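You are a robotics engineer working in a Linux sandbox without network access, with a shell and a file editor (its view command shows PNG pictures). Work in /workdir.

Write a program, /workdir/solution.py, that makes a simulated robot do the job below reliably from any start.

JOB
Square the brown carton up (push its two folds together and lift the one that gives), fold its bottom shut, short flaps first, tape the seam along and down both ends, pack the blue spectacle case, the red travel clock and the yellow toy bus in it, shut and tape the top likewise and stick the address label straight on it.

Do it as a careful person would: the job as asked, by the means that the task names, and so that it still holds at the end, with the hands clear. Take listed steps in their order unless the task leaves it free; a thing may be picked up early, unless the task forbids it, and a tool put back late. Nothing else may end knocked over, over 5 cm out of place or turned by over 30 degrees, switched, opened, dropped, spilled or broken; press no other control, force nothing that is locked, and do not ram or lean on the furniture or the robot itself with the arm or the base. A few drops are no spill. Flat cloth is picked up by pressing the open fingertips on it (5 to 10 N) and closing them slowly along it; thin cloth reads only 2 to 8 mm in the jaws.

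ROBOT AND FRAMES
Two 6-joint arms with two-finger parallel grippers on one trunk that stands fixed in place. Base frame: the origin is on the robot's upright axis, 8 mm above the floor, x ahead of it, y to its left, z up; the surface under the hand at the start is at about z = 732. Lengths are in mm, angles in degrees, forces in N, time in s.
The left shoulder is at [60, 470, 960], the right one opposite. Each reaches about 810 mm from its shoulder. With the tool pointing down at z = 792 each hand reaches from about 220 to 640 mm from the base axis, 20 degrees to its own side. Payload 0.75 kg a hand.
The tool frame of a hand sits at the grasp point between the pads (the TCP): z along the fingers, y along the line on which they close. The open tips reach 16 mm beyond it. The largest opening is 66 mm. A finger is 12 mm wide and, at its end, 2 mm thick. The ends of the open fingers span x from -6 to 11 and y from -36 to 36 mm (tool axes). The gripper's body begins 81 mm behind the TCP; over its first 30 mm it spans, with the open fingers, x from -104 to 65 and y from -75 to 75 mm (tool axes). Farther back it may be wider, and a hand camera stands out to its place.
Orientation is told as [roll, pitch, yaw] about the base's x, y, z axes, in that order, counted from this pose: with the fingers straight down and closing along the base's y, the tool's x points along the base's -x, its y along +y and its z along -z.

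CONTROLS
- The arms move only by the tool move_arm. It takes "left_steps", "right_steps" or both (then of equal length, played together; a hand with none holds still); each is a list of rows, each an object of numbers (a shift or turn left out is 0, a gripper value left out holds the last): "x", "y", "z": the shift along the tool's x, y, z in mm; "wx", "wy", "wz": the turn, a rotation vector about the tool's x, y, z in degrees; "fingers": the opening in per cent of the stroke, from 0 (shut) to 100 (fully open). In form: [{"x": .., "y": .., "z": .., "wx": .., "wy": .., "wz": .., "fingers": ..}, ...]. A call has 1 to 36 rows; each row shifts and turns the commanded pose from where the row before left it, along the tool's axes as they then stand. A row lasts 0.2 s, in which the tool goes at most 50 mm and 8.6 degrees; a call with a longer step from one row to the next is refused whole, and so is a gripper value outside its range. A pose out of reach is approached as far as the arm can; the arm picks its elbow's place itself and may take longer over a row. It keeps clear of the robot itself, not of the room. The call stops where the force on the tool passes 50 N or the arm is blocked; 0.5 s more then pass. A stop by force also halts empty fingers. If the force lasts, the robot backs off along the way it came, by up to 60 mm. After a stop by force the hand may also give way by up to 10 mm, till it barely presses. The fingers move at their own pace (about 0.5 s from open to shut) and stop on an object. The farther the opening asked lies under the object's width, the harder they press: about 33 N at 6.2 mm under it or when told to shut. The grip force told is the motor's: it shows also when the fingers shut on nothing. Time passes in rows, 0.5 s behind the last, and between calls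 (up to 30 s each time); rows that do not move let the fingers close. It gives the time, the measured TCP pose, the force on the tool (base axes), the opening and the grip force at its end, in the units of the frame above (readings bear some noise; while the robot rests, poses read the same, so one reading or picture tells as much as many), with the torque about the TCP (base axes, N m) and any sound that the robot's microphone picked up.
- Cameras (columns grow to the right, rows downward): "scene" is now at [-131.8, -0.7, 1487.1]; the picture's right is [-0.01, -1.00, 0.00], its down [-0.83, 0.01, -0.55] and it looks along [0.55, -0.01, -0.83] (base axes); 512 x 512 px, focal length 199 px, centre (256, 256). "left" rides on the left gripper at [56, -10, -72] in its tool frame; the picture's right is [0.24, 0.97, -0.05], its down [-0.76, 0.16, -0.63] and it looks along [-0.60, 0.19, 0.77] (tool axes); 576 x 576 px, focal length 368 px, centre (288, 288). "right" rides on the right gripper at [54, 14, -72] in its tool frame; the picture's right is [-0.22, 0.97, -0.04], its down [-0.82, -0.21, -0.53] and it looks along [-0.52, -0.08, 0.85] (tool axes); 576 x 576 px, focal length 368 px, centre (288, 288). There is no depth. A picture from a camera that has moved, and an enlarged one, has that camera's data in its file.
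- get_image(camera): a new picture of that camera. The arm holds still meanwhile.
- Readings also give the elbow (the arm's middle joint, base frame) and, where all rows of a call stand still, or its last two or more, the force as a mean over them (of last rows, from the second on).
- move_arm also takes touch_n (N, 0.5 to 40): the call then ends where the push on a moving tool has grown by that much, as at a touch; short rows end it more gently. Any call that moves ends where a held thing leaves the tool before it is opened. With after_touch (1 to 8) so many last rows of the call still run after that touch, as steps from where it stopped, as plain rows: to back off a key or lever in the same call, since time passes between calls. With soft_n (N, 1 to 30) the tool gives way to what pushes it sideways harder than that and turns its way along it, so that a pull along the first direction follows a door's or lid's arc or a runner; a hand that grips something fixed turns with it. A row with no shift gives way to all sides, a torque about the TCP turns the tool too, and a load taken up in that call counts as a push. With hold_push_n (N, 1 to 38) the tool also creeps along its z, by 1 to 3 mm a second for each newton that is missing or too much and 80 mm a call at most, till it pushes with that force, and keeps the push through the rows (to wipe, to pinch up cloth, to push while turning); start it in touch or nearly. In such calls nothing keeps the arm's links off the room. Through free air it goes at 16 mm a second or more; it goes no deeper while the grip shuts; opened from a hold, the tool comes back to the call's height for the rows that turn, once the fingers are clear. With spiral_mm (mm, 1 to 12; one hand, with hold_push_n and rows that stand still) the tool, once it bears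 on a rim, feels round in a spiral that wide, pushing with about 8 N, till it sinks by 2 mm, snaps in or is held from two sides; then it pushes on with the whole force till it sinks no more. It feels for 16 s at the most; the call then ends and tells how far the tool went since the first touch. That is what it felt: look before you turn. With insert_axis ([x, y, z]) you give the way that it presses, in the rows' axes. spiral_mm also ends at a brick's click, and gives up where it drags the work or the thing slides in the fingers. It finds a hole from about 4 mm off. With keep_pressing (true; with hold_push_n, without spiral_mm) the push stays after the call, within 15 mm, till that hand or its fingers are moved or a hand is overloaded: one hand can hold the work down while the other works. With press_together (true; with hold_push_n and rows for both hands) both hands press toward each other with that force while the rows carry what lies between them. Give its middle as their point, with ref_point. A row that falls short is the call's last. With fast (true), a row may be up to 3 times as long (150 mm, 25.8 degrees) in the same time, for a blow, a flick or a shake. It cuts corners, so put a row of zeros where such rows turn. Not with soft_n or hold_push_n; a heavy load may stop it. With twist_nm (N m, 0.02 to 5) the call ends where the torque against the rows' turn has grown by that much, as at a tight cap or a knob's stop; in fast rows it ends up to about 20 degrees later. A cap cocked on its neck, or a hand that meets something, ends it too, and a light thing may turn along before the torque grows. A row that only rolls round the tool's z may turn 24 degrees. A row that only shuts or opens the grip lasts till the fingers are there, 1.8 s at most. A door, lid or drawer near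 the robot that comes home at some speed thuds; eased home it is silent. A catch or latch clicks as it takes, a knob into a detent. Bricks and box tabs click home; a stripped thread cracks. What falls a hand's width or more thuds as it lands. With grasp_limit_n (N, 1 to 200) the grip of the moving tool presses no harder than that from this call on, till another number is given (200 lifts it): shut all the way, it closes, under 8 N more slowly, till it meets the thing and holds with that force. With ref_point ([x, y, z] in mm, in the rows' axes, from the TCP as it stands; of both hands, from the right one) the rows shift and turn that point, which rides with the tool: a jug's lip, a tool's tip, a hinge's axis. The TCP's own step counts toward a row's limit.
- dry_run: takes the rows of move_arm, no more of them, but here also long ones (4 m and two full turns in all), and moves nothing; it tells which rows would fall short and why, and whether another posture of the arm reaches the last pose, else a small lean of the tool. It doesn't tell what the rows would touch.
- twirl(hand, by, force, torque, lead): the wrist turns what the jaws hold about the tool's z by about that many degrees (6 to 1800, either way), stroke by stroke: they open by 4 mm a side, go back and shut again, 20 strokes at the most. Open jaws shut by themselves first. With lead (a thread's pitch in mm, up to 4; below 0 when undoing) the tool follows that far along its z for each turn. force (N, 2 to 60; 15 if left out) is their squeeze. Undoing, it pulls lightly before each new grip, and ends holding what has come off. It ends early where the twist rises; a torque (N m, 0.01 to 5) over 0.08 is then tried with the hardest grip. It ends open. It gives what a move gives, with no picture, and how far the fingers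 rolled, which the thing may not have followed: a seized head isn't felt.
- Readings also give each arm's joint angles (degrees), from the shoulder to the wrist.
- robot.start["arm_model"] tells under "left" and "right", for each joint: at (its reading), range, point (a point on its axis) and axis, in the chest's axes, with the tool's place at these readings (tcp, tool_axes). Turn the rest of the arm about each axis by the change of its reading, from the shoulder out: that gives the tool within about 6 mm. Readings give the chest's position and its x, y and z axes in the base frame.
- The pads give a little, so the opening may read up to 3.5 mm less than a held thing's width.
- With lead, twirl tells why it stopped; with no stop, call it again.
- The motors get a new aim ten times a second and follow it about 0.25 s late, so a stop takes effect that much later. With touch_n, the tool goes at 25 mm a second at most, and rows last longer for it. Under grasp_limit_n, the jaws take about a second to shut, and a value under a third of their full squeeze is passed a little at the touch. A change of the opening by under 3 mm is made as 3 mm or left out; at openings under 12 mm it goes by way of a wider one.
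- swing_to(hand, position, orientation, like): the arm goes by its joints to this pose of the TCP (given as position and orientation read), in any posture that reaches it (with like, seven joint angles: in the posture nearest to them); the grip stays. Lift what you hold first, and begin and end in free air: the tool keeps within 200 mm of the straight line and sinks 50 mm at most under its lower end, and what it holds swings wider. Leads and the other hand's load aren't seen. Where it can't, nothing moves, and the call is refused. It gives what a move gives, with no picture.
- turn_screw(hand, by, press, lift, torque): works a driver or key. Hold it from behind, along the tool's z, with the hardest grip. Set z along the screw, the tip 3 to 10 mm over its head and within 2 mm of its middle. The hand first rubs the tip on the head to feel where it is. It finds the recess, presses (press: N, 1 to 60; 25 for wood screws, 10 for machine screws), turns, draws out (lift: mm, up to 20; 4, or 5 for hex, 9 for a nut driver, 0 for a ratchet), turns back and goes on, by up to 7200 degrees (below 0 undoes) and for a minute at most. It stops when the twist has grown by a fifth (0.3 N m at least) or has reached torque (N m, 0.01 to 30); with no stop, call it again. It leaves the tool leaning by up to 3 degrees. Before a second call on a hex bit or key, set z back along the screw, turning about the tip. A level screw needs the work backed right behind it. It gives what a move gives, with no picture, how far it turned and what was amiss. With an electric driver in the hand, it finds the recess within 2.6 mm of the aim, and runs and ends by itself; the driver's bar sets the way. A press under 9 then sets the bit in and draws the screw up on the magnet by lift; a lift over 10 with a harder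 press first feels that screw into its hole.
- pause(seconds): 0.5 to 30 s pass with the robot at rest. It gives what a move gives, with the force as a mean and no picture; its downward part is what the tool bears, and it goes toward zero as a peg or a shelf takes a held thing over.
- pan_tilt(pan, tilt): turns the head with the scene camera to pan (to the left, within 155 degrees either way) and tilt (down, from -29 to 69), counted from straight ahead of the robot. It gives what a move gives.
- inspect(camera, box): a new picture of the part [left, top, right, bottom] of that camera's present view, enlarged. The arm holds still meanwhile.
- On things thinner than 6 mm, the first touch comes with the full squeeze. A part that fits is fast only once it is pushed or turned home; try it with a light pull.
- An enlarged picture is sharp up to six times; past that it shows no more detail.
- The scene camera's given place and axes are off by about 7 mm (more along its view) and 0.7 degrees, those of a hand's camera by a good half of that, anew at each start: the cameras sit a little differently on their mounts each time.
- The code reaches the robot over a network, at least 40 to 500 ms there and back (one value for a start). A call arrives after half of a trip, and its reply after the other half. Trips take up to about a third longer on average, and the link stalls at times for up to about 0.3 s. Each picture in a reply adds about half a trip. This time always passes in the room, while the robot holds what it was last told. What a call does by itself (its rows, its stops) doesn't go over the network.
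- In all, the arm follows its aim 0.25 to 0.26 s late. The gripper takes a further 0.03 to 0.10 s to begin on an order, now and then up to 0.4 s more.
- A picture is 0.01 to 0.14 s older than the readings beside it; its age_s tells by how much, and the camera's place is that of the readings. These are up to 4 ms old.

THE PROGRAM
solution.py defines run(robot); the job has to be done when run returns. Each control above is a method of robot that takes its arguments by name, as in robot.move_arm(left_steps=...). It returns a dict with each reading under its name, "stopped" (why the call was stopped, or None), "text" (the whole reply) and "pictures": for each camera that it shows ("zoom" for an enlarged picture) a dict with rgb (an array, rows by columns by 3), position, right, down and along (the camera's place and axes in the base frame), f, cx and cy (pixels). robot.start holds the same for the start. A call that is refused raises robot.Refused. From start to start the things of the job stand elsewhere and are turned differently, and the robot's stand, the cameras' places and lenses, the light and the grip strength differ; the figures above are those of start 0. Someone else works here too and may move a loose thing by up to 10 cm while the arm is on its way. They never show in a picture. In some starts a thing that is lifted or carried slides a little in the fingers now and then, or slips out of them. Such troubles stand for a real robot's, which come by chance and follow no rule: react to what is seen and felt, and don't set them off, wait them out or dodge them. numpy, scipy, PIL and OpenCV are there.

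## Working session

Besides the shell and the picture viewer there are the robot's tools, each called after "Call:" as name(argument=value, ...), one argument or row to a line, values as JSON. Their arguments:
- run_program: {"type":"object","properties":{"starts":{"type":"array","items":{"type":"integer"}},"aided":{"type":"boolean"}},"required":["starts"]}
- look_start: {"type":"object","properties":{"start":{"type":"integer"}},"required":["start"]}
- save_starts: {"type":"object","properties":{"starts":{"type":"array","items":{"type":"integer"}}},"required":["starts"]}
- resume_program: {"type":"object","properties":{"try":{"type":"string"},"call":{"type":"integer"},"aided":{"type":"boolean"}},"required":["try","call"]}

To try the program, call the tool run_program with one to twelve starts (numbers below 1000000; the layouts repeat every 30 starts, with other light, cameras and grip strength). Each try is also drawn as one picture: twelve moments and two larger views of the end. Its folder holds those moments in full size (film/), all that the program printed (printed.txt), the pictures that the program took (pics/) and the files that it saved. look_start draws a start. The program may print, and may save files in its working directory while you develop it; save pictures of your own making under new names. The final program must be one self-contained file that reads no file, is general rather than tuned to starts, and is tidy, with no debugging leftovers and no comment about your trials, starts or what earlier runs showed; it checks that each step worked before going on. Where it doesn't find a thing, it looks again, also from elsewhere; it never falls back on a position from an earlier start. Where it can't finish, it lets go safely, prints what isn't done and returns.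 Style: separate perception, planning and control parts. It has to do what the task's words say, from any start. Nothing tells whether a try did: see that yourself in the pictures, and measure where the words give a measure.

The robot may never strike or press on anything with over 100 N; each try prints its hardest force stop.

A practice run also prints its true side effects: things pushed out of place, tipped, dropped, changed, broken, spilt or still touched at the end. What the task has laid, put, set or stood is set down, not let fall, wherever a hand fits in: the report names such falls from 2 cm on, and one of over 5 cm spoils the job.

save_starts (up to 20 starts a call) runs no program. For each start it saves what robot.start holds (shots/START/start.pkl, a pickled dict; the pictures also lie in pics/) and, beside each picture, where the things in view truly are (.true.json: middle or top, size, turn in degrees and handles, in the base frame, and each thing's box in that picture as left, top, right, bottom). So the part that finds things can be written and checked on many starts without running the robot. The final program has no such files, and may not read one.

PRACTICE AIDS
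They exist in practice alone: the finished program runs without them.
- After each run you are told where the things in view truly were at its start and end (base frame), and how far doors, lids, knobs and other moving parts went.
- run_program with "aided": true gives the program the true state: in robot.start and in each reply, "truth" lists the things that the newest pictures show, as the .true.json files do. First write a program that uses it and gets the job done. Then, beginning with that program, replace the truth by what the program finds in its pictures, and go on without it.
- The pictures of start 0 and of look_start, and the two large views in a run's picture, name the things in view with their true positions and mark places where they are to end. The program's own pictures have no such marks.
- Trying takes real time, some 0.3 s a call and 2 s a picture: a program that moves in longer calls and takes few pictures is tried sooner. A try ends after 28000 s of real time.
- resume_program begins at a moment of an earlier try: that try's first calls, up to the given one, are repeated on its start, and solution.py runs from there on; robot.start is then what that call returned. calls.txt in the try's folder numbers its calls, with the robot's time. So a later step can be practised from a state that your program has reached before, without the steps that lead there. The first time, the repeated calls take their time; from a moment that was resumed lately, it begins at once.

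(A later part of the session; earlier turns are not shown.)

```bash
cd /workdir && sed -n '/^class Squeeze/,$p' src/j_plan_flaps.py; sed -n 1,220p src/q_job.py
```

```text
class Squeeze(namedtuple('Squeeze', 'frame axes')):
    """The carton pinched at its end walls between a corner of each hand's shut fingers, about which it can swing.

    The frame is level and midway between the hands, and `axes` are those of each tool in it."""

    def goal(self, side, force=0.0, off=0.0):
        sign, axes = SIDES[side], self.axes[side]
        corner = max(SHUT_TIP @ axes.T, key=lambda point: sign * point[0])
        push = force * (sign * self.frame.R[:, 0] + 0.07 * UP)
        return Goal(self.frame @ Pose(-sign * (END + off) * EX - corner, axes), 0, push)

    def raised(self, height):
        return self._replace(frame=self.frame.shifted(height * UP))


@functools.lru_cache(maxsize=None)
def squeezing_axes(side):
    """The ways to turn a hand so that only its fingertips meet the swinging carton."""
    def is_clear(axes):
        points = Squeeze(upright(0, 0, 0, 0), {side: axes}).goal(side).pose.at(hand_points(0))
        radii = np.hypot(points[:, 1], points[:, 2])
        return ((-SIDES[side] * points[:, 0] > END + 0.1 * radii - 1) | (radii > 150)).all()

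    options = around((-20, 20, -40), (55, 48, 63, 71), (0, 180, 45, -45, 135, -135))
    return list(filter(is_clear, (tool_axes(90 - 90 * SIDES[side] + turn, lean, roll) for turn, lean, roll in options)))


def pivots(carton, site):
    """The frame at which the carton is pinched so that it hangs as it is to rest on a site, and that frame there."""
    first, last = (upright(*shape.middle, wrap(shape.base.yaw + 45, 180) - 45) for shape in (carton, site))
    before, after = (shape.tube.R[:, 2] @ frame.R[:, 1] for shape, frame in ((carton, first), (site, last)))
    if site.lying:
        return first @ upright(0, 40 * after, -10, 0), last @ upright(0, 10 * after, 40, 0)
    return first @ upright(0, 32 * before, 32 * (not carton.lying), 0), last @ upright(0, 0, 32, 0)


def plan_squeeze(frames, boxes):
    """The holds at some frames, for hands that come down to the first and rise from the last."""
    def way(side, axes):
        holds = [Squeeze(frame, {side: axes}) for frame in frames]
        coming, going = ([hold.raised(height).goal(side, off=18) for height in (50, 0)] for hold in (holds[0], holds[-1]))
        return coming + [hold.goal(side) for hold in holds] + going[::-1] * (len(holds) > 1)

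    chosen, slack = {}, 1.0
    for side in SIDES:
        room = Room(side, boxes, 0)
        choice = best_of(squeezing_axes(side), lambda axes: room.slack(way(side, axes)))
        if not choice:
            return choice
        chosen[side], slack = choice.option, min(slack, choice.slack)
    return Choice([Squeeze(frame, chosen) for frame in frames], slack)


def plan_carrying(carton, site, boxes):
    """The holds through which the hands take the carton to a site. There it may rest on a face next to its present one."""
    ends, blocks = pivots(carton, site), Blocks(boxes)
    swing = 8 if carton.lying == site.lying else 40
    hanging = np.vstack([ends[1].local(site.outline()) @ rot_x(angle) for angle in (-swing, 0, swing)])
    for clearance in (18, 70, 110):
        level = site.base.p[2] + clearance - hanging[:, 2].min()
        up, over = (frame.shifted((level - frame.p[2]) * UP) for frame in ends)
        between = [up.toward(over, share) for share in np.linspace(0, 1, int(up.gap(over)[0] / 50) + 2)]
        if min(blocks.gaps(frame.at(hanging)).min() for frame in between) > 12:
            return plan_squeeze([ends[0], *between, ends[1]], boxes)
    return Choice(None, 0.0)
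class Folding(Squaring):
    """Standing the tube up, and bending its flaps."""

    def look_over(self, guess, **latitude):
        """Find the carton with both hands out of the way."""
        self.scene.carton = guess
        self.park(*SIDES)
        return self.find_carton(guess, **latitude)

    def carry_by_flap(self):
        """Lift the open tube by a flap and stand it, that flap on top, where it can be worked on."""
        def slacks(site, boxes):
            yield from closing_slacks(scene, site._replace(corner=90.0), boxes)
            yield plan_lift_by_flap(carton, site.base, boxes).slack

        scene, carton = self.scene, self.scene.carton
        site = self.clear_site([carton._replace(base=base, lying=False) for base in sites(scene.table)], slacks)
        near, grasp, lifted, above, down = plan_lift_by_flap(carton, site.base, scene.boxes()).needed
        self.travel('right', near, 50)
        self.check_unmoved(self.find_carton(carton).tube, carton.tube)
        self.rig.move(step=10, right=grasp)
        self.grasp('right', Carton, Load.held_by(down, [site.box], CARTON_WEIGHT), BOARD)
        self.rig.move(step=15, right=lifted)
        self.check_hold('right')
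        self.travel('right', above)
        self.set_down('right', down, 21)
        self.release('right', 40)
        self.withdraw('right', 60)
        if self.look_over(site, shear=20, bend=15, shapes=site.tumbled()).lying:
            raise Mishap('the carton has fallen over')

    @persistent
    def stand_up(self):
        if self.look_over(self.scene.carton, shear=20, shapes=self.scene.carton.tumbled()).lying:
            self.carry_by_flap()

    def squeeze(self, holds, force=0.0, step=14, off=0.0):
        goals = {side: [hold.goal(side, force, off) for hold in holds] for side in SIDES}
        if not self.rig.move(step=step, turn=5, **goals):
            raise Mishap('the hands were stopped at the carton')
        if force and sum(arm.shortfall @ unit(arm.push) for arm in self.arms.values()) < -20:
            raise Mishap('the hands have missed or lost the carton')

    def carry(self, site):
        """Take the carton between both hands, let it hang from them and set it down on a site."""
        carton = self.scene.carton
        first, *between, last = plan_carrying(carton, site, self.scene.boxes()).needed
        self.travel_both({side: first.raised(50).goal(side, off=18) for side in SIDES})
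        self.check_unmoved(self.find_carton(carton, shear=0).base, carton.base)
        for force, off, step in ((0, 18, 14), (0, 0, 6), (SQUEEZE, 0, 5)):
            self.squeeze([first], force, step, off)
        self.squeeze(between[:1], SQUEEZE, step=5)
        self.squeeze(between[1:], SQUEEZE, step=10)
        for height in range(15, -12, -5):
            self.squeeze([last.raised(height)], SQUEEZE, step=4)
            if max(arm.shortfall[2] for arm in self.arms.values()) < -3:
                break
        self.scene.carton = site
        self.squeeze([last.raised(height + 3)], step=6)
        self.squeeze([last, last.raised(50)], off=18)
        self.look_over(site, bend=15, shapes=site.tumbled() if carton.lying or site.lying else ())

    def tow(self, site):
        """Slide the standing carton to a site by one of its flaps."""
        carton = self.scene.carton
        side, (near, pinch, *along, away) = plan_towing(carton, site, self.scene.boxes()).needed
        self.park(OTHER[side])
        self.travel(side, near, 40)
        self.check_unmoved(self.find_carton(carton, shear=0).base, carton.base)
        self.rig.move(step=10, **{side: pinch})
        self.grasp(side, Carton, NO_LOAD, BOARD)
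        self.rig.move(step=8, turn=3, **{side: [pose.shifted(4 * UP) for pose in along]})
        self.scene.carton = site
        self.release(side, 40)
        self.rig.move(step=12, **{side: away})
        self.look_over(site, bend=30)

    def bring_to_site(self, options, needs):
        """Have the carton stand at the first of some options at which needs(scene, carton, boxes) are met."""
        def slacks(site, boxes):
            yield from needs(self.scene, site, boxes)
            if site is not carton:
                yield 2 * (plan_towing(carton, site, boxes) or plan_carrying(carton, site, boxes)).slack

        carton = self.scene.carton
        site = self.clear_site(options, slacks)
        if site is not carton:
            bring = self.tow if plan_towing(carton, site, self.scene.boxes()) else self.carry
            bring(site)

    def has_room(self, needs, but=()):
        return least(functools.partial(needs, self.scene, boxes=self.scene.boxes(but)))(self.scene.carton) > 0

    def settle(self, needs):
        """The carton, carried elsewhere if some needs are met there but not where it stands.

        While both its ends are open, it would fold up between the hands."""
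        with contextlib.suppress(Cramped):
            for _ in range(3):
                carton = self.scene.carton
                if not carton.lying and self.has_room(needs):
                    break
                if max(carton.under, *carton.flaps) < 30:
                    self.carry_by_flap()
                else:
                    options = [carton._replace(base=base, lying=False) for base in sites(self.scene.table)]
                    self.bring_to_site([carton] * (not carton.lying) + options, needs)
        return self.scene.carton

    def push_through(self, ways):
        """Lead both hands through their goals; at a jam they go back.

        One that trails pushes harder, and one that holds the carton down follows where it gives."""
        efforts, given = dict.fromkeys(SIDES, 1.0), dict.fromkeys(SIDES, 0.0)
        for index in range(1, len(ways['left'])):
            for side, arm in self.arms.items():
                holds = max(arm.push[2], ways[side][index].push[2]) <= -HOLD
                given[side] = holds * np.clip(given[side] + arm.shortfall[2], 0, 16)
            goals = {side: way[index]._replace(pose=way[index].pose.shifted(-given[side] * UP))
                     for side, way in ways.items()}
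            for _ in range(4):
                moved = self.rig.move(step=9, **{side: goal._replace(push=efforts[side] * goal.push)
                                                 for side, goal in goals.items()})
                trails = {side: self.arms[side].shortfall @ unit(goal.push) for side, goal in goals.items()
                          if norm(goal.push[:2]) > 0.2 * norm(goal.push)}
                slow = [side for side, trail in trails.items() if trail > 9 and efforts[side] < 2.1]
                if not (moved and slow):
                    break
                efforts.update({side: efforts[side] + 0.3 for side in slow})
            if not moved or max(trails.values(), default=0) > 24:
                self.rig.move(step=9, **{side: way[:max(index - 1, 1)][::-1] for side, way in ways.items()})
                return False
        return True

    def bend_flaps(self, planner, needs, rests, pinches=None):
        """Carry out a stroke of both hands, whose last two goals lead away again; gives the angles of the flaps.

        `rests` tells at what angles it should leave which flaps."""
        carton = self.scene.carton if planner(self.scene.carton, self.scene.boxes()) else self.settle(needs)
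        ways = planner(carton, self.scene.boxes()).needed
        self.travel_both({side: way[0] for side, way in ways.items()})
        self.check_unmoved(self.find_carton(carton, shear=0).base, carton.base)
        flaps = carton.flaps
        if self.push_through({side: way[:-2] for side, way in ways.items()}):
            flaps = vec(*[rests.get(k, angle) for k, angle in enumerate(flaps)])
            if pinches:
                self.rig.grip(**pinches)
                self.rig.grip(**dict.fromkeys(pinches, WIDEST))
            self.rig.move(step=12, **{side: way[-2:] for side, way in ways.items()})
        self.scene.carton = carton._replace(flaps=np.min([carton.flaps, flaps, np.zeros(4)], 0))
        self.park(*SIDES)
        return self.find_carton(carton._replace(flaps=flaps, corner=89.0), bend=100).flaps[list(rests)]

    def fold_singly(self):
        """Push in the short flaps that stand, where their forces would not balance each other."""
        for side, k in SHORT_FLAPS.items():
            if self.scene.carton.flaps[k] < 35:
                self.bend_flaps(functools.partial(plan_one_short_flap, side=side), closing_slacks, {k: HALF_SHUT})

    @persistent
    def pinch_short_flaps(self, pinches):
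        """Fold both flaps in and pinch one or both far past square, so that they stay down."""
        rests = {k: 90 if side in pinches else max(self.scene.carton.flaps[k], HALF_SHUT)
                 for side, k in SHORT_FLAPS.items()}
        angles = self.bend_flaps(functools.partial(plan_short_flaps, pinching=pinches), closing_slacks, rests, pinches)
        if angles.min() < 35:
            self.fold_singly()
            raise Mishap('a short flap did not go in')
        return angles

    def fold_short_flaps(self):
        """The bottom's must not rise inside. Of the top's, only one can be pinched past what is packed."""
        if self.scene.carton.corner < 70:
            self.fold_singly()
        for attempt, allowed in enumerate((1, 3, 5, 8, 11, 16)):
            carton = self.scene.carton
            if carton.under:
                lacking = 90 - self.pinch_short_flaps({'right' if attempt % 3 == 2 else 'left': 8 if attempt else 11}).max()
            else:
                pinches = {side: 14 if 45 < carton.flaps[k] < 86 else 19 for side, k in SHORT_FLAPS.items()}
                lacking = np.maximum(90 - self.pinch_short_flaps(pinches), 0).sum() - 6
            if lacking < allowed:
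                return
        raise Trouble('the short flaps do not stay down')

    @persistent
    def fold_long_flaps(self):
        """False if they jam against the short ones."""
        carton = self.scene.carton
        holder = min(SIDES, key=lambda side: carton.flaps[SHORT_FLAPS[side]])
        planner = functools.partial(plan_first_long_flap, holder=holder)
        if carton.under and max(carton.flaps[[FRONT, BACK]]) < 28 and planner(carton, self.scene.boxes()):
            if self.bend_flaps(planner, closing_slacks, {LONG_FLAPS[OTHER[holder]]: FOLDED}).max() < 28:
                return False
        angles = self.bend_flaps(plan_long_flaps, closing_slacks, {FRONT: FOLDED, BACK: FOLDED})
        if angles.min() < 34 and angles.max() > 20:
            raise Mishap('the long flaps do not stay in')
        return angles.max() > 20

    @persistent
    def fold_shut(self):
        self.fold_short_flaps()
        if not self.fold_long_flaps():
            raise Mishap('the long flaps jam')

    @persistent
    def spread_flaps(self):
        if self.bend_flaps(plan_spreading, filling_slacks, {FRONT: SPREAD, BACK: SPREAD}).max() > SPREAD + 11:
            raise Mishap('the long flaps do not stay apart')

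    @persistent
    def turn_over(self):
        """Lay the carton on its side, and then stand it on its taped end."""
        carton = self.look_over(self.scene.carton, shapes=self.scene.carton.tumbled())
        if not carton.under:
            self.bring_to_site([shape for base in sites(self.scene.table)
                                for shape in carton._replace(base=base).tumbled() if shape.lying], site_slacks)
        if not self.scene.carton.under or self.settle(filling_slacks).lying or not self.scene.carton.under:
            raise Mishap('the carton has not come round')
```

Call:
run_program(
  starts=[18,19,20,23,24,25,27,28,29,1,9,15],
  aided=true,
)

```text
start 18: the program ran to its end; ended at 1724 s after 636 calls; force stops 0; side effects: none; picture: runs/103_start18/film.png
truly, at the start (base frame, mm): brown carton middle [395.0, -230.0, 745.0], turned -96.0 degrees; blue spectacle case middle [391.0, 228.0, 761.0], turned 56.0 degrees; brown carton inside top [351.0, -225.0, 817.0], turned -96.0 degrees; red travel clock middle [580.0, 145.0, 757.0], turned -39.0 degrees; yellow toy bus middle [367.0, 90.0, 763.0], turned 152.0 degrees; address label middle [501.0, -50.0, 819.0], turned -60.0 degrees; brown carton back wall middle [381.0, -369.0, 754.0], turned to 178.0 degrees (shut 90.0, open 0.0); brown carton back top flap middle [467.0, -378.0, 754.0], turned to 0.0 degrees (shut 90.0, open 0.0); brown carton front top flap middle [481.0, -239.0, 745.0], turned to 0.0 degrees (shut 90.0, open 0.0); brown carton left wall middle [399.0, -195.0, 752.0], turned to 2.0 degrees (shut 90.0, open 0.0); brown carton left top flap middle [481.0, -203.0, 752.0], turned to 0.0 degrees (shut 90.0, open 0.0); brown carton back bottom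 flap middle [295.0, -360.0, 754.0], turned to 0.0 degrees (shut 90.0, open 0.0); brown carton front bottom flap middle [310.0, -221.0, 745.0], turned to 0.0 degrees (shut 90.0, open 0.0); brown carton left bottom flap middle [317.0, -186.0, 752.0], turned to 0.0 degrees (shut 90.0, open 0.0); label feeder middle [523.0, -37.0, 781.0], turned -60.0 degrees; parcel leaflet middle [700.0, -357.0, 876.0], turned -105.0 degrees
truly, at the end (base frame, mm): brown carton middle [313.0, -161.0, 865.0], turned -44.0 degrees; blue spectacle case middle [391.0, 228.0, 761.0], turned 56.0 degrees; brown carton inside top [363.0, -110.0, 910.0], turned -44.0 degrees; red travel clock middle [580.0, 145.0, 757.0], turned -39.0 degrees; yellow toy bus middle [367.0, 90.0, 763.0], turned 152.0 degrees; address label middle [501.0, -50.0, 819.0], turned -60.0 degrees; red tape gun middle [443.0, -595.0, 793.0], turned 84.0 degrees; parcel leaflet middle [701.0, -357.0, 876.0], turned -104.0 degrees
truly, parts that move: brown carton back wall turns from 90 (shut) to 0 (open) degrees: 178 at the start, 45 to 178 on the way, 91.9 at the end; brown carton back top flap turns from 90 (shut) to 0 (open) degrees: 0 at the start, -0.9 to 2.2 on the way, -0.5 at the end; brown carton front top flap turns from 90 (shut) to 0 (open) degrees: 0 at the start, -0.5 to 1.6 on the way, 1.4 at the end; brown carton left wall turns from 90 (shut) to 0 (open) degrees: 2 at the start, 2 to 135 on the way, 88.1 at the end; brown carton left top flap turns from 90 (shut) to 0 (open) degrees: 0 at the start, 0 to 0 on the way, 0 at the end; brown carton back bottom flap turns from 90 (shut) to 0 (open) degrees: 0 at the start, -16.8 to 90.4 on the way, 90.3 at the end; brown carton front bottom flap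 turns from 90 (shut) to 0 (open) degrees: 0 at the start, -1.3 to 90.3 on the way, 90 at the end; brown carton left bottom flap turns from 90 (shut) to 0 (open) degrees: 0 at the start, 0 to 159.2 on the way, 90 at the end
Once more, since the tape gun had to be laid ready.
Once more, since the tape gun was not at its place.
Once more, since the tape does not reach down the right end.
Once more, since the right hand has missed or lost what it was to hold.
Once more, since the tape gun was not at its place.
Once more, since the tape does not reach down the right end.
Once more, since the tape gun was not at its place.
Once more, since the tape does not reach down the right end.
Once more, since the tape gun was not at its place.
Once more, since the tape does not reach down the right end.
Once more, since the tape gun was not at its place.
Once more, since the tape does not reach down the right end.
Once more, since the right hand has missed or lost what it was to hold.
Once more, since the tape gun had to be turned over.
Once more, since the right hand has missed or lost what it was to hold.
Once more, since the right hand has missed or lost what it was to hold.
Once more, since the right hand has missed or lost what it was to hold.
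Once more, since the right hand has missed or lost what it was to hold.
Once more, since the right hand has missed or lost what it was to hold.
Once more, since a finger came down on the tape gun.
Once more, since the right hand has missed or lost what it was to hold.
Once more, since the right hand has missed or lost what it was to hold.
Once more, since the right hand has missed or lost what it was to hold.
FAILED tape_bottom #636 Trouble('the right hand has missed or lost what it was to hold')

start 19: the program ran to its end; ended at 1295 s after 456 calls; force stops 0; side effects: none; picture: runs/103_start19/film.png
truly, at the start (base frame, mm): brown carton middle [449.0, -111.0, 748.0], turned -78.0 degrees; blue spectacle case middle [367.0, 166.0, 765.0], turned 22.0 degrees; brown carton inside top [406.0, -120.0, 820.0], turned -78.0 degrees; red travel clock middle [464.0, 278.0, 760.0], turned 83.0 degrees; yellow toy bus middle [402.0, 73.0, 768.0], turned -54.0 degrees; address label middle [536.0, 114.0, 822.0], turned -85.0 degrees; brown carton left bottom flap middle [361.0, -94.0, 755.0], turned to 0.0 degrees (shut 90.0, open 0.0); brown carton front bottom flap middle [365.0, -129.0, 748.0], turned to 0.0 degrees (shut 90.0, open 0.0); brown carton left wall middle [442.0, -77.0, 755.0], turned to 2.0 degrees (shut 90.0, open 0.0); brown carton back bottom flap middle [395.0, -266.0, 757.0], turned to 0.0 degrees (shut 90.0, open 0.0); brown carton back wall middle [479.0, -248.0, 757.0], turned to 178.0 degrees (shut 90.0, open 0.0); brown carton left top flap middle [522.0, -59.0, 755.0], turned to 0.0 degrees (shut 90.0, open 0.0); brown carton front top flap middle [533.0, -92.0, 748.0], turned to 0.0 degrees (shut 90.0, open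 0.0); label feeder middle [562.0, 117.0, 784.0], turned -85.0 degrees; brown carton back top flap middle [564.0, -229.0, 757.0], turned to 0.0 degrees (shut 90.0, open 0.0)
truly, at the end (base frame, mm): brown carton middle [440.0, -28.0, 799.0], turned -44.0 degrees; blue spectacle case middle [431.0, -88.0, 772.0], turned -45.0 degrees; brown carton inside top [390.0, -79.0, 754.0], turned -44.0 degrees; red travel clock middle [391.0, -93.0, 806.0], turned 39.0 degrees; yellow toy bus middle [366.0, -109.0, 772.0], turned -43.0 degrees; address label middle [406.0, -66.0, 852.0], turned -134.0 degrees; red tape gun middle [511.0, -488.0, 776.0], turned 31.0 degrees
truly, parts that move: brown carton left bottom flap turns from 90 (shut) to 0 (open) degrees: 0 at the start, 0 to 157.4 on the way, 89.7 at the end; brown carton front bottom flap turns from 90 (shut) to 0 (open) degrees: 0 at the start, 0 to 90.3 on the way, 90 at the end; brown carton left wall turns from 90 (shut) to 0 (open) degrees: 2 at the start, 2 to 135 on the way, 89.3 at the end; brown carton back bottom flap turns from 90 (shut) to 0 (open) degrees: 0 at the start, -15.1 to 90.4 on the way, 90 at the end; brown carton back wall turns from 90 (shut) to 0 (open) degrees: 178 at the start, 45 to 178 on the way, 90.7 at the end; brown carton left top flap turns from 90 (shut) to 0 (open) degrees: 0 at the start, 0 to 165.5 on the way, 89.9 at the end; brown carton front top flap turns from 90 (shut) to 0 (open) degrees: 0 at the start, -74.1 to 90.3 on the way, 90.3 at the end; brown carton back top flap turns from 90 (shut) to 0 (open) degrees: 0 at the start, -67.9 to 90.3 on the way, 90.1 at the end

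start 20: the program ran to its end; ended at 2654 s after 915 calls; force stops 0; side effects: none; picture: runs/103_start20/film.png
truly, at the start (base frame, mm): brown carton middle [463.0, -174.0, 749.0], turned -72.0 degrees; blue spectacle case middle [442.0, 22.0, 764.0], turned -80.0 degrees; brown carton inside top [421.0, -188.0, 821.0], turned -72.0 degrees; red travel clock middle [424.0, 174.0, 759.0], turned -30.0 degrees; yellow toy bus middle [630.0, 321.0, 766.0], turned -26.0 degrees; address label middle [596.0, 77.0, 822.0], turned -83.0 degrees; brown carton left bottom flap middle [374.0, -167.0, 755.0], turned to 0.0 degrees (shut 90.0, open 0.0); brown carton front bottom flap middle [381.0, -201.0, 749.0], turned to 0.0 degrees (shut 90.0, open 0.0); brown carton left wall middle [452.0, -141.0, 755.0], turned to 2.0 degrees (shut 90.0, open 0.0); label feeder middle [621.0, 81.0, 784.0], turned -83.0 degrees; brown carton left top flap middle [530.0, -115.0, 755.0], turned to 0.0 degrees (shut 90.0, open 0.0); brown carton back bottom flap middle [425.0, -334.0, 757.0], turned to 0.0 degrees (shut 90.0, open 0.0); brown carton front top flap middle [545.0, -147.0, 749.0], turned to 0.0 degrees (shut 90.0, open 0.0); brown carton back wall middle [507.0, -307.0, 757.0], turned to 178.0 degrees (shut 90.0, open 0.0); brown carton back top flap middle [589.0, -280.0, 757.0], turned to 0.0 degrees (shut 90.0, open 0.0)
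truly, at the end (base frame, mm): brown carton middle [404.0, -114.0, 749.0], turned -45.0 degrees; blue spectacle case middle [385.0, 302.0, 764.0], turned -105.0 degrees; brown carton inside top [372.0, -146.0, 820.0], turned -45.0 degrees; red travel clock middle [424.0, 174.0, 759.0], turned -30.0 degrees; yellow toy bus middle [630.0, 321.0, 766.0], turned -26.0 degrees; address label middle [596.0, 77.0, 822.0], turned -83.0 degrees
truly, parts that move: brown carton left bottom flap turns from 90 (shut) to 0 (open) degrees: 0 at the start, 0 to 161.1 on the way, 89.6 at the end; brown carton front bottom flap turns from 90 (shut) to 0 (open) degrees: 0 at the start, -4.7 to 90.3 on the way, 88.9 at the end; brown carton left wall turns from 90 (shut) to 0 (open) degrees: 2 at the start, 2 to 135 on the way, 89.6 at the end; brown carton left top flap turns from 90 (shut) to 0 (open) degrees: 0 at the start, 0 to 1.3 on the way, 1.1 at the end; brown carton back bottom flap turns from 90 (shut) to 0 (open) degrees: 0 at the start, -15.5 to 90.4 on the way, 89.2 at the end; brown carton front top flap turns from 90 (shut) to 0 (open) degrees: 0 at the start, -0.6 to 1.8 on the way, 0.5 at the end; brown carton back wall turns from 90 (shut) to 0 (open) degrees: 178 at the start, 45 to 178 on the way, 90.4 at the end; brown carton back top flap turns from 90 (shut) to 0 (open) degrees: 0 at the start, -0.6 to 3.6 on the way, 0.7 at the end
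Once more, since the carton has not come round.
Once more, since the carton has not come round.
Once more, since the carton has not come round.
Once more, since the carton has not come round.
Once more, since the carton has not come round.
Once more, since the carton has not come round.
Once more, since the carton has not come round.
Once more, since the carton has not come round.
Once more, since the carton has not come round.
Once more, since the carton has not come round.
Once more, since the carton has not come round.
FAILED turn_over #915 Trouble('the carton has not come round')

start 23: the program ran to its end; ended at 1880 s after 708 calls; force stops 0; side effects: none; picture: runs/103_start23/film.png
truly, at the start (base frame, mm): blue spectacle case middle [397.0, 141.0, 762.0], turned 157.0 degrees; brown carton inside top [426.0, -117.0, 818.0], turned -124.0 degrees; red travel clock middle [514.0, 229.0, 757.0], turned -85.0 degrees; yellow toy bus middle [326.0, -53.0, 764.0], turned 30.0 degrees; address label middle [549.0, 64.0, 819.0], turned -79.0 degrees; brown carton front bottom flap middle [391.0, -93.0, 746.0], turned to 0.0 degrees (shut 90.0, open 0.0); brown carton back bottom flap middle [312.0, -208.0, 755.0], turned to 0.0 degrees (shut 90.0, open 0.0); brown carton left bottom flap middle [414.0, -66.0, 752.0], turned to 0.0 degrees (shut 90.0, open 0.0); brown carton back wall middle [383.0, -257.0, 755.0], turned to 178.0 degrees (shut 90.0, open 0.0); brown carton left wall middle [482.0, -113.0, 752.0], turned to 2.0 degrees (shut 90.0, open 0.0); brown carton front top flap middle [534.0, -191.0, 746.0], turned to 0.0 degrees (shut 90.0, open 0.0); brown carton back top flap middle [454.0, -306.0, 755.0], turned to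 0.0 degrees (shut 90.0, open 0.0); brown carton left top flap middle [550.0, -160.0, 752.0], turned to 0.0 degrees (shut 90.0, open 0.0); label feeder middle [575.0, 69.0, 782.0], turned -79.0 degrees; parcel leaflet middle [709.0, -425.0, 877.0], turned -85.0 degrees
truly, at the end (base frame, mm): brown carton middle [438.0, -50.0, 797.0], turned -44.0 degrees; address label middle [399.0, -87.0, 849.0], turned -135.0 degrees; red tape gun middle [384.0, -581.0, 773.0], turned -35.0 degrees
truly, parts that move: brown carton front bottom flap turns from 90 (shut) to 0 (open) degrees: 0 at the start, 0 to 90.3 on the way, 90 at the end; brown carton back bottom flap turns from 90 (shut) to 0 (open) degrees: 0 at the start, -15 to 90.4 on the way, 90 at the end; brown carton left bottom flap turns from 90 (shut) to 0 (open) degrees: 0 at the start, 0 to 157.7 on the way, 89.7 at the end; brown carton back wall turns from 90 (shut) to 0 (open) degrees: 178 at the start, 45 to 178 on the way, 91.4 at the end; brown carton left wall turns from 90 (shut) to 0 (open) degrees: 2 at the start, 2 to 135 on the way, 88.6 at the end; brown carton front top flap turns from 90 (shut) to 0 (open) degrees: 0 at the start, -77.7 to 90.4 on the way, 90.3 at the end; brown carton back top flap turns from 90 (shut) to 0 (open) degrees: 0 at the start, -69.8 to 90.4 on the way, 90.2 at the end; brown carton left top flap turns from 90 (shut) to 0 (open) degrees: 0 at the start, 0 to 165.5 on the way, 94.2 at the end
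Once more, since the tape does not reach down the right end.
Once more, since the tape gun was not at its place.
Once more, since the tape does not reach down the right end.
Once more, since the tape does not reach down the right end.
Once more, since the tape gun was not at its place.
Once more, since the tape does not reach down the right end.
Once more, since the tape gun was not at its place.

start 24: the program ran to its end; ended at 1621 s after 683 calls; force stops 0; side effects: none; picture: runs/103_start24/film.png
truly, at the start (base frame, mm): blue spectacle case middle [451.0, 59.0, 762.0], turned -98.0 degrees; brown carton inside top [421.0, -176.0, 818.0], turned -122.0 degrees; red travel clock middle [440.0, 224.0, 757.0], turned 16.0 degrees; yellow toy bus middle [366.0, 2.0, 763.0], turned 84.0 degrees; address label middle [610.0, 69.0, 819.0], turned -129.0 degrees; brown carton front bottom flap middle [385.0, -154.0, 746.0], turned to 0.0 degrees (shut 90.0, open 0.0); brown carton back bottom flap middle [312.0, -273.0, 755.0], turned to 0.0 degrees (shut 90.0, open 0.0); brown carton left bottom flap middle [407.0, -126.0, 752.0], turned to 0.0 degrees (shut 90.0, open 0.0); label feeder middle [630.0, 52.0, 782.0], turned -129.0 degrees; brown carton left wall middle [477.0, -169.0, 752.0], turned to 2.0 degrees (shut 90.0, open 0.0); brown carton back wall middle [385.0, -318.0, 755.0], turned to 178.0 degrees (shut 90.0, open 0.0); brown carton left top flap middle [547.0, -213.0, 752.0], turned to 0.0 degrees (shut 90.0, open 0.0); brown carton front top flap middle [532.0, -245.0, 746.0], turned to 0.0 degrees (shut 90.0, open 0.0); brown carton back top flap middle [459.0, -364.0, 755.0], turned to 0.0 degrees (shut 90.0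, open 0.0)
truly, at the end (base frame, mm): brown carton middle [443.0, -58.0, 797.0], turned -37.0 degrees; blue spectacle case middle [431.0, -103.0, 769.0], turned -37.0 degrees; red travel clock middle [402.0, -113.0, 801.0], turned 49.0 degrees; yellow toy bus middle [450.0, 150.0, 763.0], turned 10.0 degrees; address label middle [415.0, -99.0, 849.0], turned -127.0 degrees; red tape gun middle [442.0, -546.0, 773.0], turned 13.0 degrees
truly, parts that move: brown carton front bottom flap turns from 90 (shut) to 0 (open) degrees: 0 at the start, 0 to 90.3 on the way, 90 at the end; brown carton back bottom flap turns from 90 (shut) to 0 (open) degrees: 0 at the start, -16.4 to 90.4 on the way, 90 at the end; brown carton left bottom flap turns from 90 (shut) to 0 (open) degrees: 0 at the start, 0 to 165.3 on the way, 89.7 at the end; brown carton left wall turns from 90 (shut) to 0 (open) degrees: 2 at the start, 2 to 135 on the way, 87.2 at the end; brown carton back wall turns from 90 (shut) to 0 (open) degrees: 178 at the start, 45 to 178 on the way, 92.8 at the end; brown carton left top flap turns from 90 (shut) to 0 (open) degrees: 0 at the start, 0 to 163.4 on the way, 90 at the end; brown carton front top flap turns from 90 (shut) to 0 (open) degrees: 0 at the start, -78.2 to 90.3 on the way, 90.3 at the end; brown carton back top flap turns from 90 (shut) to 0 (open) degrees: 0 at the start, -64.6 to 90.3 on the way, 89.9 at the end
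Once more, since the long flaps do not stay in.
Once more, since the long flaps do not stay in.
Once more, since the long flaps do not stay in.
Once more, since the long flaps do not stay in.
Once more, since the long flaps do not stay in.
Once more, since the long flaps do not stay in.
Once more, since the long flaps do not stay in.

start 25: the program ran to its end; ended at 1059 s after 441 calls; force stops 0; side effects: none; picture: runs/103_start25/film.png
truly, at the start (base frame, mm): brown carton middle [322.0, -161.0, 738.0], turned -101.0 degrees; blue spectacle case middle [492.0, 220.0, 756.0], turned -95.0 degrees; brown carton inside top [279.0, -152.0, 810.0], turned -101.0 degrees; red travel clock middle [372.0, 12.0, 749.0], turned -44.0 degrees; yellow toy bus middle [353.0, 178.0, 757.0], turned -118.0 degrees; address label middle [516.0, 12.0, 812.0], turned -97.0 degrees; brown carton back top flap middle [379.0, -316.0, 747.0], turned to 0.0 degrees (shut 90.0, open 0.0); brown carton front top flap middle [407.0, -178.0, 738.0], turned to 0.0 degrees (shut 90.0, open 0.0); brown carton left top flap middle [410.0, -143.0, 745.0], turned to 0.0 degrees (shut 90.0, open 0.0); brown carton back wall middle [295.0, -298.0, 747.0], turned to 178.0 degrees (shut 90.0, open 0.0); brown carton left wall middle [329.0, -127.0, 745.0], turned to 2.0 degrees (shut 90.0, open 0.0); parcel leaflet middle [685.0, -345.0, 869.0], turned -104.0 degrees; label feeder middle [542.0, 9.0, 774.0], turned -97.0 degrees; brown carton back bottom flap middle [210.0, -281.0, 747.0], turned to 0.0 degrees (shut 90.0, open 0.0); brown carton left bottom flap middle [249.0, -110.0, 745.0], turned to 0.0 degrees (shut 90.0, open 0.0); red tape gun middle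 [348.0, -570.0, 765.0], turned -44.0 degrees
truly, at the end (base frame, mm): brown carton middle [324.0, -90.0, 858.0], turned -49.0 degrees; blue spectacle case middle [492.0, 220.0, 756.0], turned -95.0 degrees; red travel clock middle [357.0, 327.0, 749.0], turned -19.0 degrees; yellow toy bus middle [353.0, 178.0, 757.0], turned -118.0 degrees; address label middle [516.0, 12.0, 812.0], turned -97.0 degrees; red tape gun middle [365.0, -512.0, 765.0], turned 61.0 degrees; parcel leaflet middle [685.0, -345.0, 869.0], turned -104.0 degrees; brown carton left wall middle [308.0, 36.0, 858.0], turned to 88.8 degrees (shut 90.0, open 0.0)
truly, parts that move: brown carton back top flap turns from 90 (shut) to 0 (open) degrees: 0 at the start, -0.2 to 3.6 on the way, 1 at the end; brown carton front top flap turns from 90 (shut) to 0 (open) degrees: 0 at the start, 0 to 1.9 on the way, 0.9 at the end; brown carton left top flap turns from 90 (shut) to 0 (open) degrees: 0 at the start, 0 to 0 on the way, -0 at the end; brown carton back wall turns from 90 (shut) to 0 (open) degrees: 178 at the start, 45 to 178 on the way, 91.2 at the end; brown carton left wall turns from 90 (shut) to 0 (open) degrees: 2 at the start, 2 to 135 on the way, 88.8 at the end; brown carton back bottom flap turns from 90 (shut) to 0 (open) degrees: 0 at the start, -16.2 to 90.6 on the way, 49.2 at the end; brown carton left bottom flap turns from 90 (shut) to 0 (open) degrees: 0 at the start, 0 to 158.6 on the way, 87.4 at the end; brown carton front bottom flap turns from 90 (shut) to 0 (open) degrees: 0 at the start, -5.3 to 90.5 on the way, 45.8 at the end
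Once more, since a short flap did not go in.
Once more, since the tape gun has turned in the jaws.
Once more, since the tape gun is not where it was.
Once more, since the tape gun has turned in the jaws.
Once more, since the tape gun has turned in the jaws.
Once more, since the tape gun has turned in the jaws.
Once more, since the tape gun has turned in the jaws.
Once more, since the tape gun has turned in the jaws.
Once more, since the tape gun has turned in the jaws.
Once more, since the tape gun has turned in the jaws.
Once more, since the tape gun has turned in the jaws.
Once more, since the tape gun has turned in the jaws.
FAILED tape_bottom #441 Trouble('the tape gun has turned in the jaws')

start 27: the program ran to its end; ended at 1256 s after 451 calls; force stops 0; side effects: wj gun is still touched; picture: runs/103_start27/film.png
truly, at the start (base frame, mm): brown carton middle [387.0, -181.0, 738.0], turned -86.0 degrees; blue spectacle case middle [361.0, 254.0, 756.0], turned -29.0 degrees; brown carton inside top [342.0, -184.0, 810.0], turned -86.0 degrees; red travel clock middle [587.0, 147.0, 750.0], turned 139.0 degrees; yellow toy bus middle [356.0, -12.0, 757.0], turned -134.0 degrees; address label middle [557.0, -7.0, 812.0], turned -92.0 degrees; brown carton left bottom flap middle [302.0, -152.0, 745.0], turned to 0.0 degrees (shut 90.0, open 0.0); brown carton left wall middle [384.0, -146.0, 745.0], turned to 2.0 degrees (shut 90.0, open 0.0); brown carton front bottom flap middle [300.0, -187.0, 738.0], turned to 0.0 degrees (shut 90.0, open 0.0); brown carton left top flap middle [466.0, -140.0, 745.0], turned to 0.0 degrees (shut 90.0, open 0.0); brown carton back bottom flap middle [311.0, -327.0, 747.0], turned to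 0.0 degrees (shut 90.0, open 0.0); brown carton front top flap middle [473.0, -175.0, 738.0], turned to 0.0 degrees (shut 90.0, open 0.0); brown carton back wall middle [397.0, -320.0, 747.0], turned to 178.0 degrees (shut 90.0, open 0.0); brown carton back top flap middle [483.0, -314.0, 747.0], turned to 0.0 degrees (shut 90.0, open 0.0); label feeder middle [583.0, -8.0, 774.0], turned -92.0 degrees
truly, at the end (base frame, mm): brown carton middle [445.0, -31.0, 789.0], turned -42.0 degrees; blue spectacle case middle [432.0, -91.0, 763.0], turned 138.0 degrees; brown carton inside top [397.0, -84.0, 744.0], turned -42.0 degrees; red travel clock middle [404.0, -96.0, 796.0], turned 137.0 degrees; yellow toy bus middle [360.0, 328.0, 757.0], turned -108.0 degrees; address label middle [557.0, -7.0, 812.0], turned -92.0 degrees; red tape gun middle [527.0, -190.0, 1012.0], turned 113.0 degrees; brown carton right top flap middle [450.0, -133.0, 836.0], turned to 90.0 degrees (shut 90.0, open 0.0); brown carton front top flap middle [421.0, -58.0, 839.0], turned to 90.3 degrees (shut 90.0, open 0.0); brown carton back top flap middle [374.0, -113.0, 839.0], turned to 90.3 degrees (shut 90.0, open 0.0); brown carton left top flap middle [345.0, -37.0, 836.0], turned to 90.3 degrees (shut 90.0, open 0.0); brown carton back wall middle [351.0, -140.0, 789.0], turned to 91.2 degrees (shut 90.0, open 0.0); parcel leaflet middle [681.0, -349.0, 869.0], turned -103.0 degrees; label feeder middle [583.0, -8.0, 774.0], turned -92.0 degrees; brown carton front bottom flap middle [421.0, -58.0, 738.0], turned to 90.0 degrees (shut 90.0, open 0.0); brown carton left wall middle [318.0, -14.0, 789.0], turned to 88.8 degrees (shut 90.0, open 0.0)
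truly, parts that move: brown carton left bottom flap turns from 90 (shut) to 0 (open) degrees: 0 at the start, 0 to 157.1 on the way, 89.7 at the end; brown carton left wall turns from 90 (shut) to 0 (open) degrees: 2 at the start, 2 to 135 on the way, 88.8 at the end; brown carton front bottom flap turns from 90 (shut) to 0 (open) degrees: 0 at the start, 0 to 90.3 on the way, 90 at the end; brown carton left top flap turns from 90 (shut) to 0 (open) degrees: 0 at the start, 0 to 165.2 on the way, 90.3 at the end; brown carton back bottom flap turns from 90 (shut) to 0 (open) degrees: 0 at the start, -17.7 to 90.4 on the way, 90 at the end; brown carton front top flap turns from 90 (shut) to 0 (open) degrees: 0 at the start, -77.6 to 90.3 on the way, 90.3 at the end; brown carton back wall turns from 90 (shut) to 0 (open) degrees: 178 at the start, 45 to 178 on the way, 91.2 at the end; brown carton back top flap turns from 90 (shut) to 0 (open) degrees: 0 at the start, -69.6 to 90.4 on the way, 90.3 at the end
Once more, since the hands have missed or lost the carton.
Once more, since the roller has left its way.
Once more, since the roller has left its way.
FAILED tape_top #451 Trouble('the carton is not to be seen in the shape that it should have')

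start 28: the program ran to its end; ended at 1211 s after 473 calls; force stops 0; side effects: none; picture: runs/103_start28/film.png
truly, at the start (base frame, mm): brown carton middle [480.0, -118.0, 732.0], turned -96.0 degrees; blue spectacle case middle [431.0, 268.0, 749.0], turned -93.0 degrees; brown carton inside top [435.0, -113.0, 804.0], turned -96.0 degrees; red travel clock middle [306.0, 226.0, 743.0], turned 143.0 degrees; yellow toy bus middle [331.0, 117.0, 751.0], turned -132.0 degrees; address label middle [561.0, 87.0, 805.0], turned -78.0 degrees; brown carton back bottom flap middle [378.0, -248.0, 741.0], turned to 0.0 degrees (shut 90.0, open 0.0); brown carton front bottom flap middle [394.0, -109.0, 732.0], turned to 0.0 degrees (shut 90.0, open 0.0); brown carton left bottom flap middle [402.0, -74.0, 738.0], turned to 0.0 degrees (shut 90.0, open 0.0); brown carton back wall middle [464.0, -257.0, 741.0], turned to 178.0 degrees (shut 90.0, open 0.0); brown carton left wall middle [484.0, -84.0, 738.0], turned to 2.0 degrees (shut 90.0, open 0.0); brown carton back top flap middle [550.0, -267.0, 741.0], turned to 0.0 degrees (shut 90.0, open 0.0); brown carton front top flap middle [565.0, -128.0, 732.0], turned to 0.0 degrees (shut 90.0, open 0.0); brown carton left top flap middle [566.0, -93.0, 738.0], turned to 0.0 degrees (shut 90.0, open 0.0); label feeder middle [587.0, 92.0, 768.0], turned -78.0 degrees
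truly, at the end (base frame, mm): brown carton middle [419.0, -41.0, 783.0], turned -42.0 degrees; blue spectacle case middle [407.0, -92.0, 756.0], turned -41.0 degrees; red travel clock middle [369.0, -109.0, 790.0], turned 47.0 degrees; yellow toy bus middle [347.0, -129.0, 756.0], turned -40.0 degrees; address label middle [390.0, -79.0, 835.0], turned -131.0 degrees
truly, parts that move: brown carton back bottom flap turns from 90 (shut) to 0 (open) degrees: 0 at the start, -17.6 to 90.4 on the way, 90 at the end; brown carton front bottom flap turns from 90 (shut) to 0 (open) degrees: 0 at the start, -0.4 to 90.4 on the way, 90 at the end; brown carton left bottom flap turns from 90 (shut) to 0 (open) degrees: 0 at the start, 0 to 165.6 on the way, 89.7 at the end; brown carton back wall turns from 90 (shut) to 0 (open) degrees: 178 at the start, 45 to 178 on the way, 91.6 at the end; brown carton left wall turns from 90 (shut) to 0 (open) degrees: 2 at the start, 2 to 135 on the way, 88.4 at the end; brown carton back top flap turns from 90 (shut) to 0 (open) degrees: 0 at the start, -66 to 90.3 on the way, 90.1 at the end; brown carton front top flap turns from 90 (shut) to 0 (open) degrees: 0 at the start, -74 to 90.3 on the way, 90.2 at the end; brown carton left top flap turns from 90 (shut) to 0 (open) degrees: 0 at the start, 0 to 168.2 on the way, 89.9 at the end

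start 29: the program ran to its end; ended at 1373 s after 438 calls; force stops 0; side effects: none; picture: runs/103_start29/film.png
truly, at the start (base frame, mm): brown carton middle [493.0, -97.0, 750.0], turned -91.0 degrees; blue spectacle case middle [300.0, 330.0, 767.0], turned -109.0 degrees; brown carton inside top [448.0, -97.0, 821.0], turned -91.0 degrees; red travel clock middle [663.0, 160.0, 760.0], turned -93.0 degrees; yellow toy bus middle [334.0, 182.0, 767.0], turned -160.0 degrees; address label middle [498.0, 134.0, 823.0], turned -90.0 degrees; brown carton front bottom flap middle [407.0, -96.0, 750.0], turned to 0.0 degrees (shut 90.0, open 0.0); brown carton left bottom flap middle [411.0, -61.0, 756.0], turned to 0.0 degrees (shut 90.0, open 0.0); brown carton back bottom flap middle [405.0, -236.0, 758.0], turned to 0.0 degrees (shut 90.0, open 0.0); label feeder middle [523.0, 134.0, 785.0], turned -90.0 degrees; brown carton left wall middle [493.0, -62.0, 756.0], turned to 2.0 degrees (shut 90.0, open 0.0); brown carton back wall middle [491.0, -237.0, 758.0], turned to 178.0 degrees (shut 90.0, open 0.0); brown carton left top flap middle [576.0, -63.0, 756.0], turned to 0.0 degrees (shut 90.0, open 0.0); brown carton front top flap middle [579.0, -98.0, 750.0], turned to 0.0 degrees (shut 90.0, open 0.0); brown carton back top flap middle [578.0, -238.0, 758.0], turned to 0.0 degrees (shut 90.0, open 0.0); red tape gun middle [515.0, -452.0, 777.0], turned 31.0 degrees
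truly, at the end (base frame, mm): brown carton middle [365.0, -118.0, 869.0], turned -39.0 degrees; blue spectacle case middle [262.0, 406.0, 767.0], turned -109.0 degrees; brown carton inside top [410.0, -62.0, 914.0], turned -39.0 degrees; red travel clock middle [352.0, 326.0, 760.0], turned -68.0 degrees; yellow toy bus middle [334.0, 182.0, 767.0], turned -160.0 degrees; address label middle [498.0, 134.0, 823.0], turned -90.0 degrees
truly, parts that move: brown carton front bottom flap turns from 90 (shut) to 0 (open) degrees: 0 at the start, 0 to 90.7 on the way, 90.1 at the end; brown carton left bottom flap turns from 90 (shut) to 0 (open) degrees: 0 at the start, 0 to 168.3 on the way, 95.8 at the end; brown carton back bottom flap turns from 90 (shut) to 0 (open) degrees: 0 at the start, -15 to 90.7 on the way, 90.1 at the end; brown carton left wall turns from 90 (shut) to 0 (open) degrees: 2 at the start, 2 to 135 on the way, 87.2 at the end; brown carton back wall turns from 90 (shut) to 0 (open) degrees: 178 at the start, 45 to 178 on the way, 92.8 at the end; brown carton left top flap turns from 90 (shut) to 0 (open) degrees: 0 at the start, 0 to 0 on the way, 0 at the end; brown carton front top flap turns from 90 (shut) to 0 (open) degrees: 0 at the start, -1.9 to 3.8 on the way, -1.3 at the end; brown carton back top flap turns from 90 (shut) to 0 (open) degrees: 0 at the start, 0 to 18.8 on the way, 6.6 at the end
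Once more, since the travel clock had to be pulled nearer.
Once more, since the carton has not come round.
Once more, since the carton has not come round.
Once more, since the carton has not come round.
Once more, since the carton has not come round.
Once more, since the carton has not come round.
Once more, since the carton has not come round.
Once more, since the carton has not come round.
Once more, since the carton has not come round.
Once more, since the carton has not come round.
Once more, since the carton has not come round.
Once more, since the carton has not come round.
FAILED turn_over #438 Trouble('the carton has not come round')

start 1: the program ran to its end; ended at 925 s after 323 calls; force stops 0; side effects: none; picture: runs/103_start1/film.png
truly, at the start (base frame, mm): brown carton middle [354.0, -271.0, 740.0], turned -58.0 degrees; blue spectacle case middle [379.0, 180.0, 756.0], turned -50.0 degrees; brown carton inside top [316.0, -294.0, 812.0], turned -58.0 degrees; red travel clock middle [481.0, 92.0, 751.0], turned -58.0 degrees; yellow toy bus middle [360.0, -28.0, 757.0], turned -12.0 degrees; address label middle [475.0, -39.0, 814.0], turned -88.0 degrees; brown carton front bottom flap middle [281.0, -317.0, 740.0], turned to 0.0 degrees (shut 90.0, open 0.0); brown carton left bottom flap middle [265.0, -285.0, 747.0], turned to 0.0 degrees (shut 90.0, open 0.0); brown carton left wall middle [335.0, -241.0, 747.0], turned to 2.0 degrees (shut 90.0, open 0.0); brown carton back bottom flap middle [355.0, -435.0, 749.0], turned to 0.0 degrees (shut 90.0, open 0.0); label feeder middle [501.0, -38.0, 776.0], turned -88.0 degrees; brown carton back wall middle [428.0, -389.0, 749.0], turned to 178.0 degrees (shut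 90.0, open 0.0); brown carton left top flap middle [405.0, -197.0, 747.0], turned to 0.0 degrees (shut 90.0, open 0.0); brown carton front top flap middle [427.0, -225.0, 740.0], turned to 0.0 degrees (shut 90.0, open 0.0); brown carton back top flap middle [501.0, -344.0, 749.0], turned to 0.0 degrees (shut 90.0, open 0.0); red tape gun middle [395.0, -605.0, 767.0], turned 20.0 degrees
truly, at the end (base frame, mm): brown carton middle [398.0, -72.0, 877.0], turned -45.0 degrees; blue spectacle case middle [379.0, 180.0, 756.0], turned -50.0 degrees; brown carton inside top [384.0, -86.0, 794.0], turned -45.0 degrees; red travel clock middle [481.0, 92.0, 751.0], turned -58.0 degrees; yellow toy bus middle [444.0, 273.0, 757.0], turned 13.0 degrees; address label middle [475.0, -39.0, 814.0], turned -88.0 degrees; red tape gun middle [394.0, -596.0, 767.0], turned 29.0 degrees; brown carton right top flap middle [396.0, -225.0, 885.0], turned to 0.4 degrees (shut 90.0, open 0.0); brown carton back top flap middle [283.0, -187.0, 838.0], turned to 0.7 degrees (shut 90.0, open 0.0)
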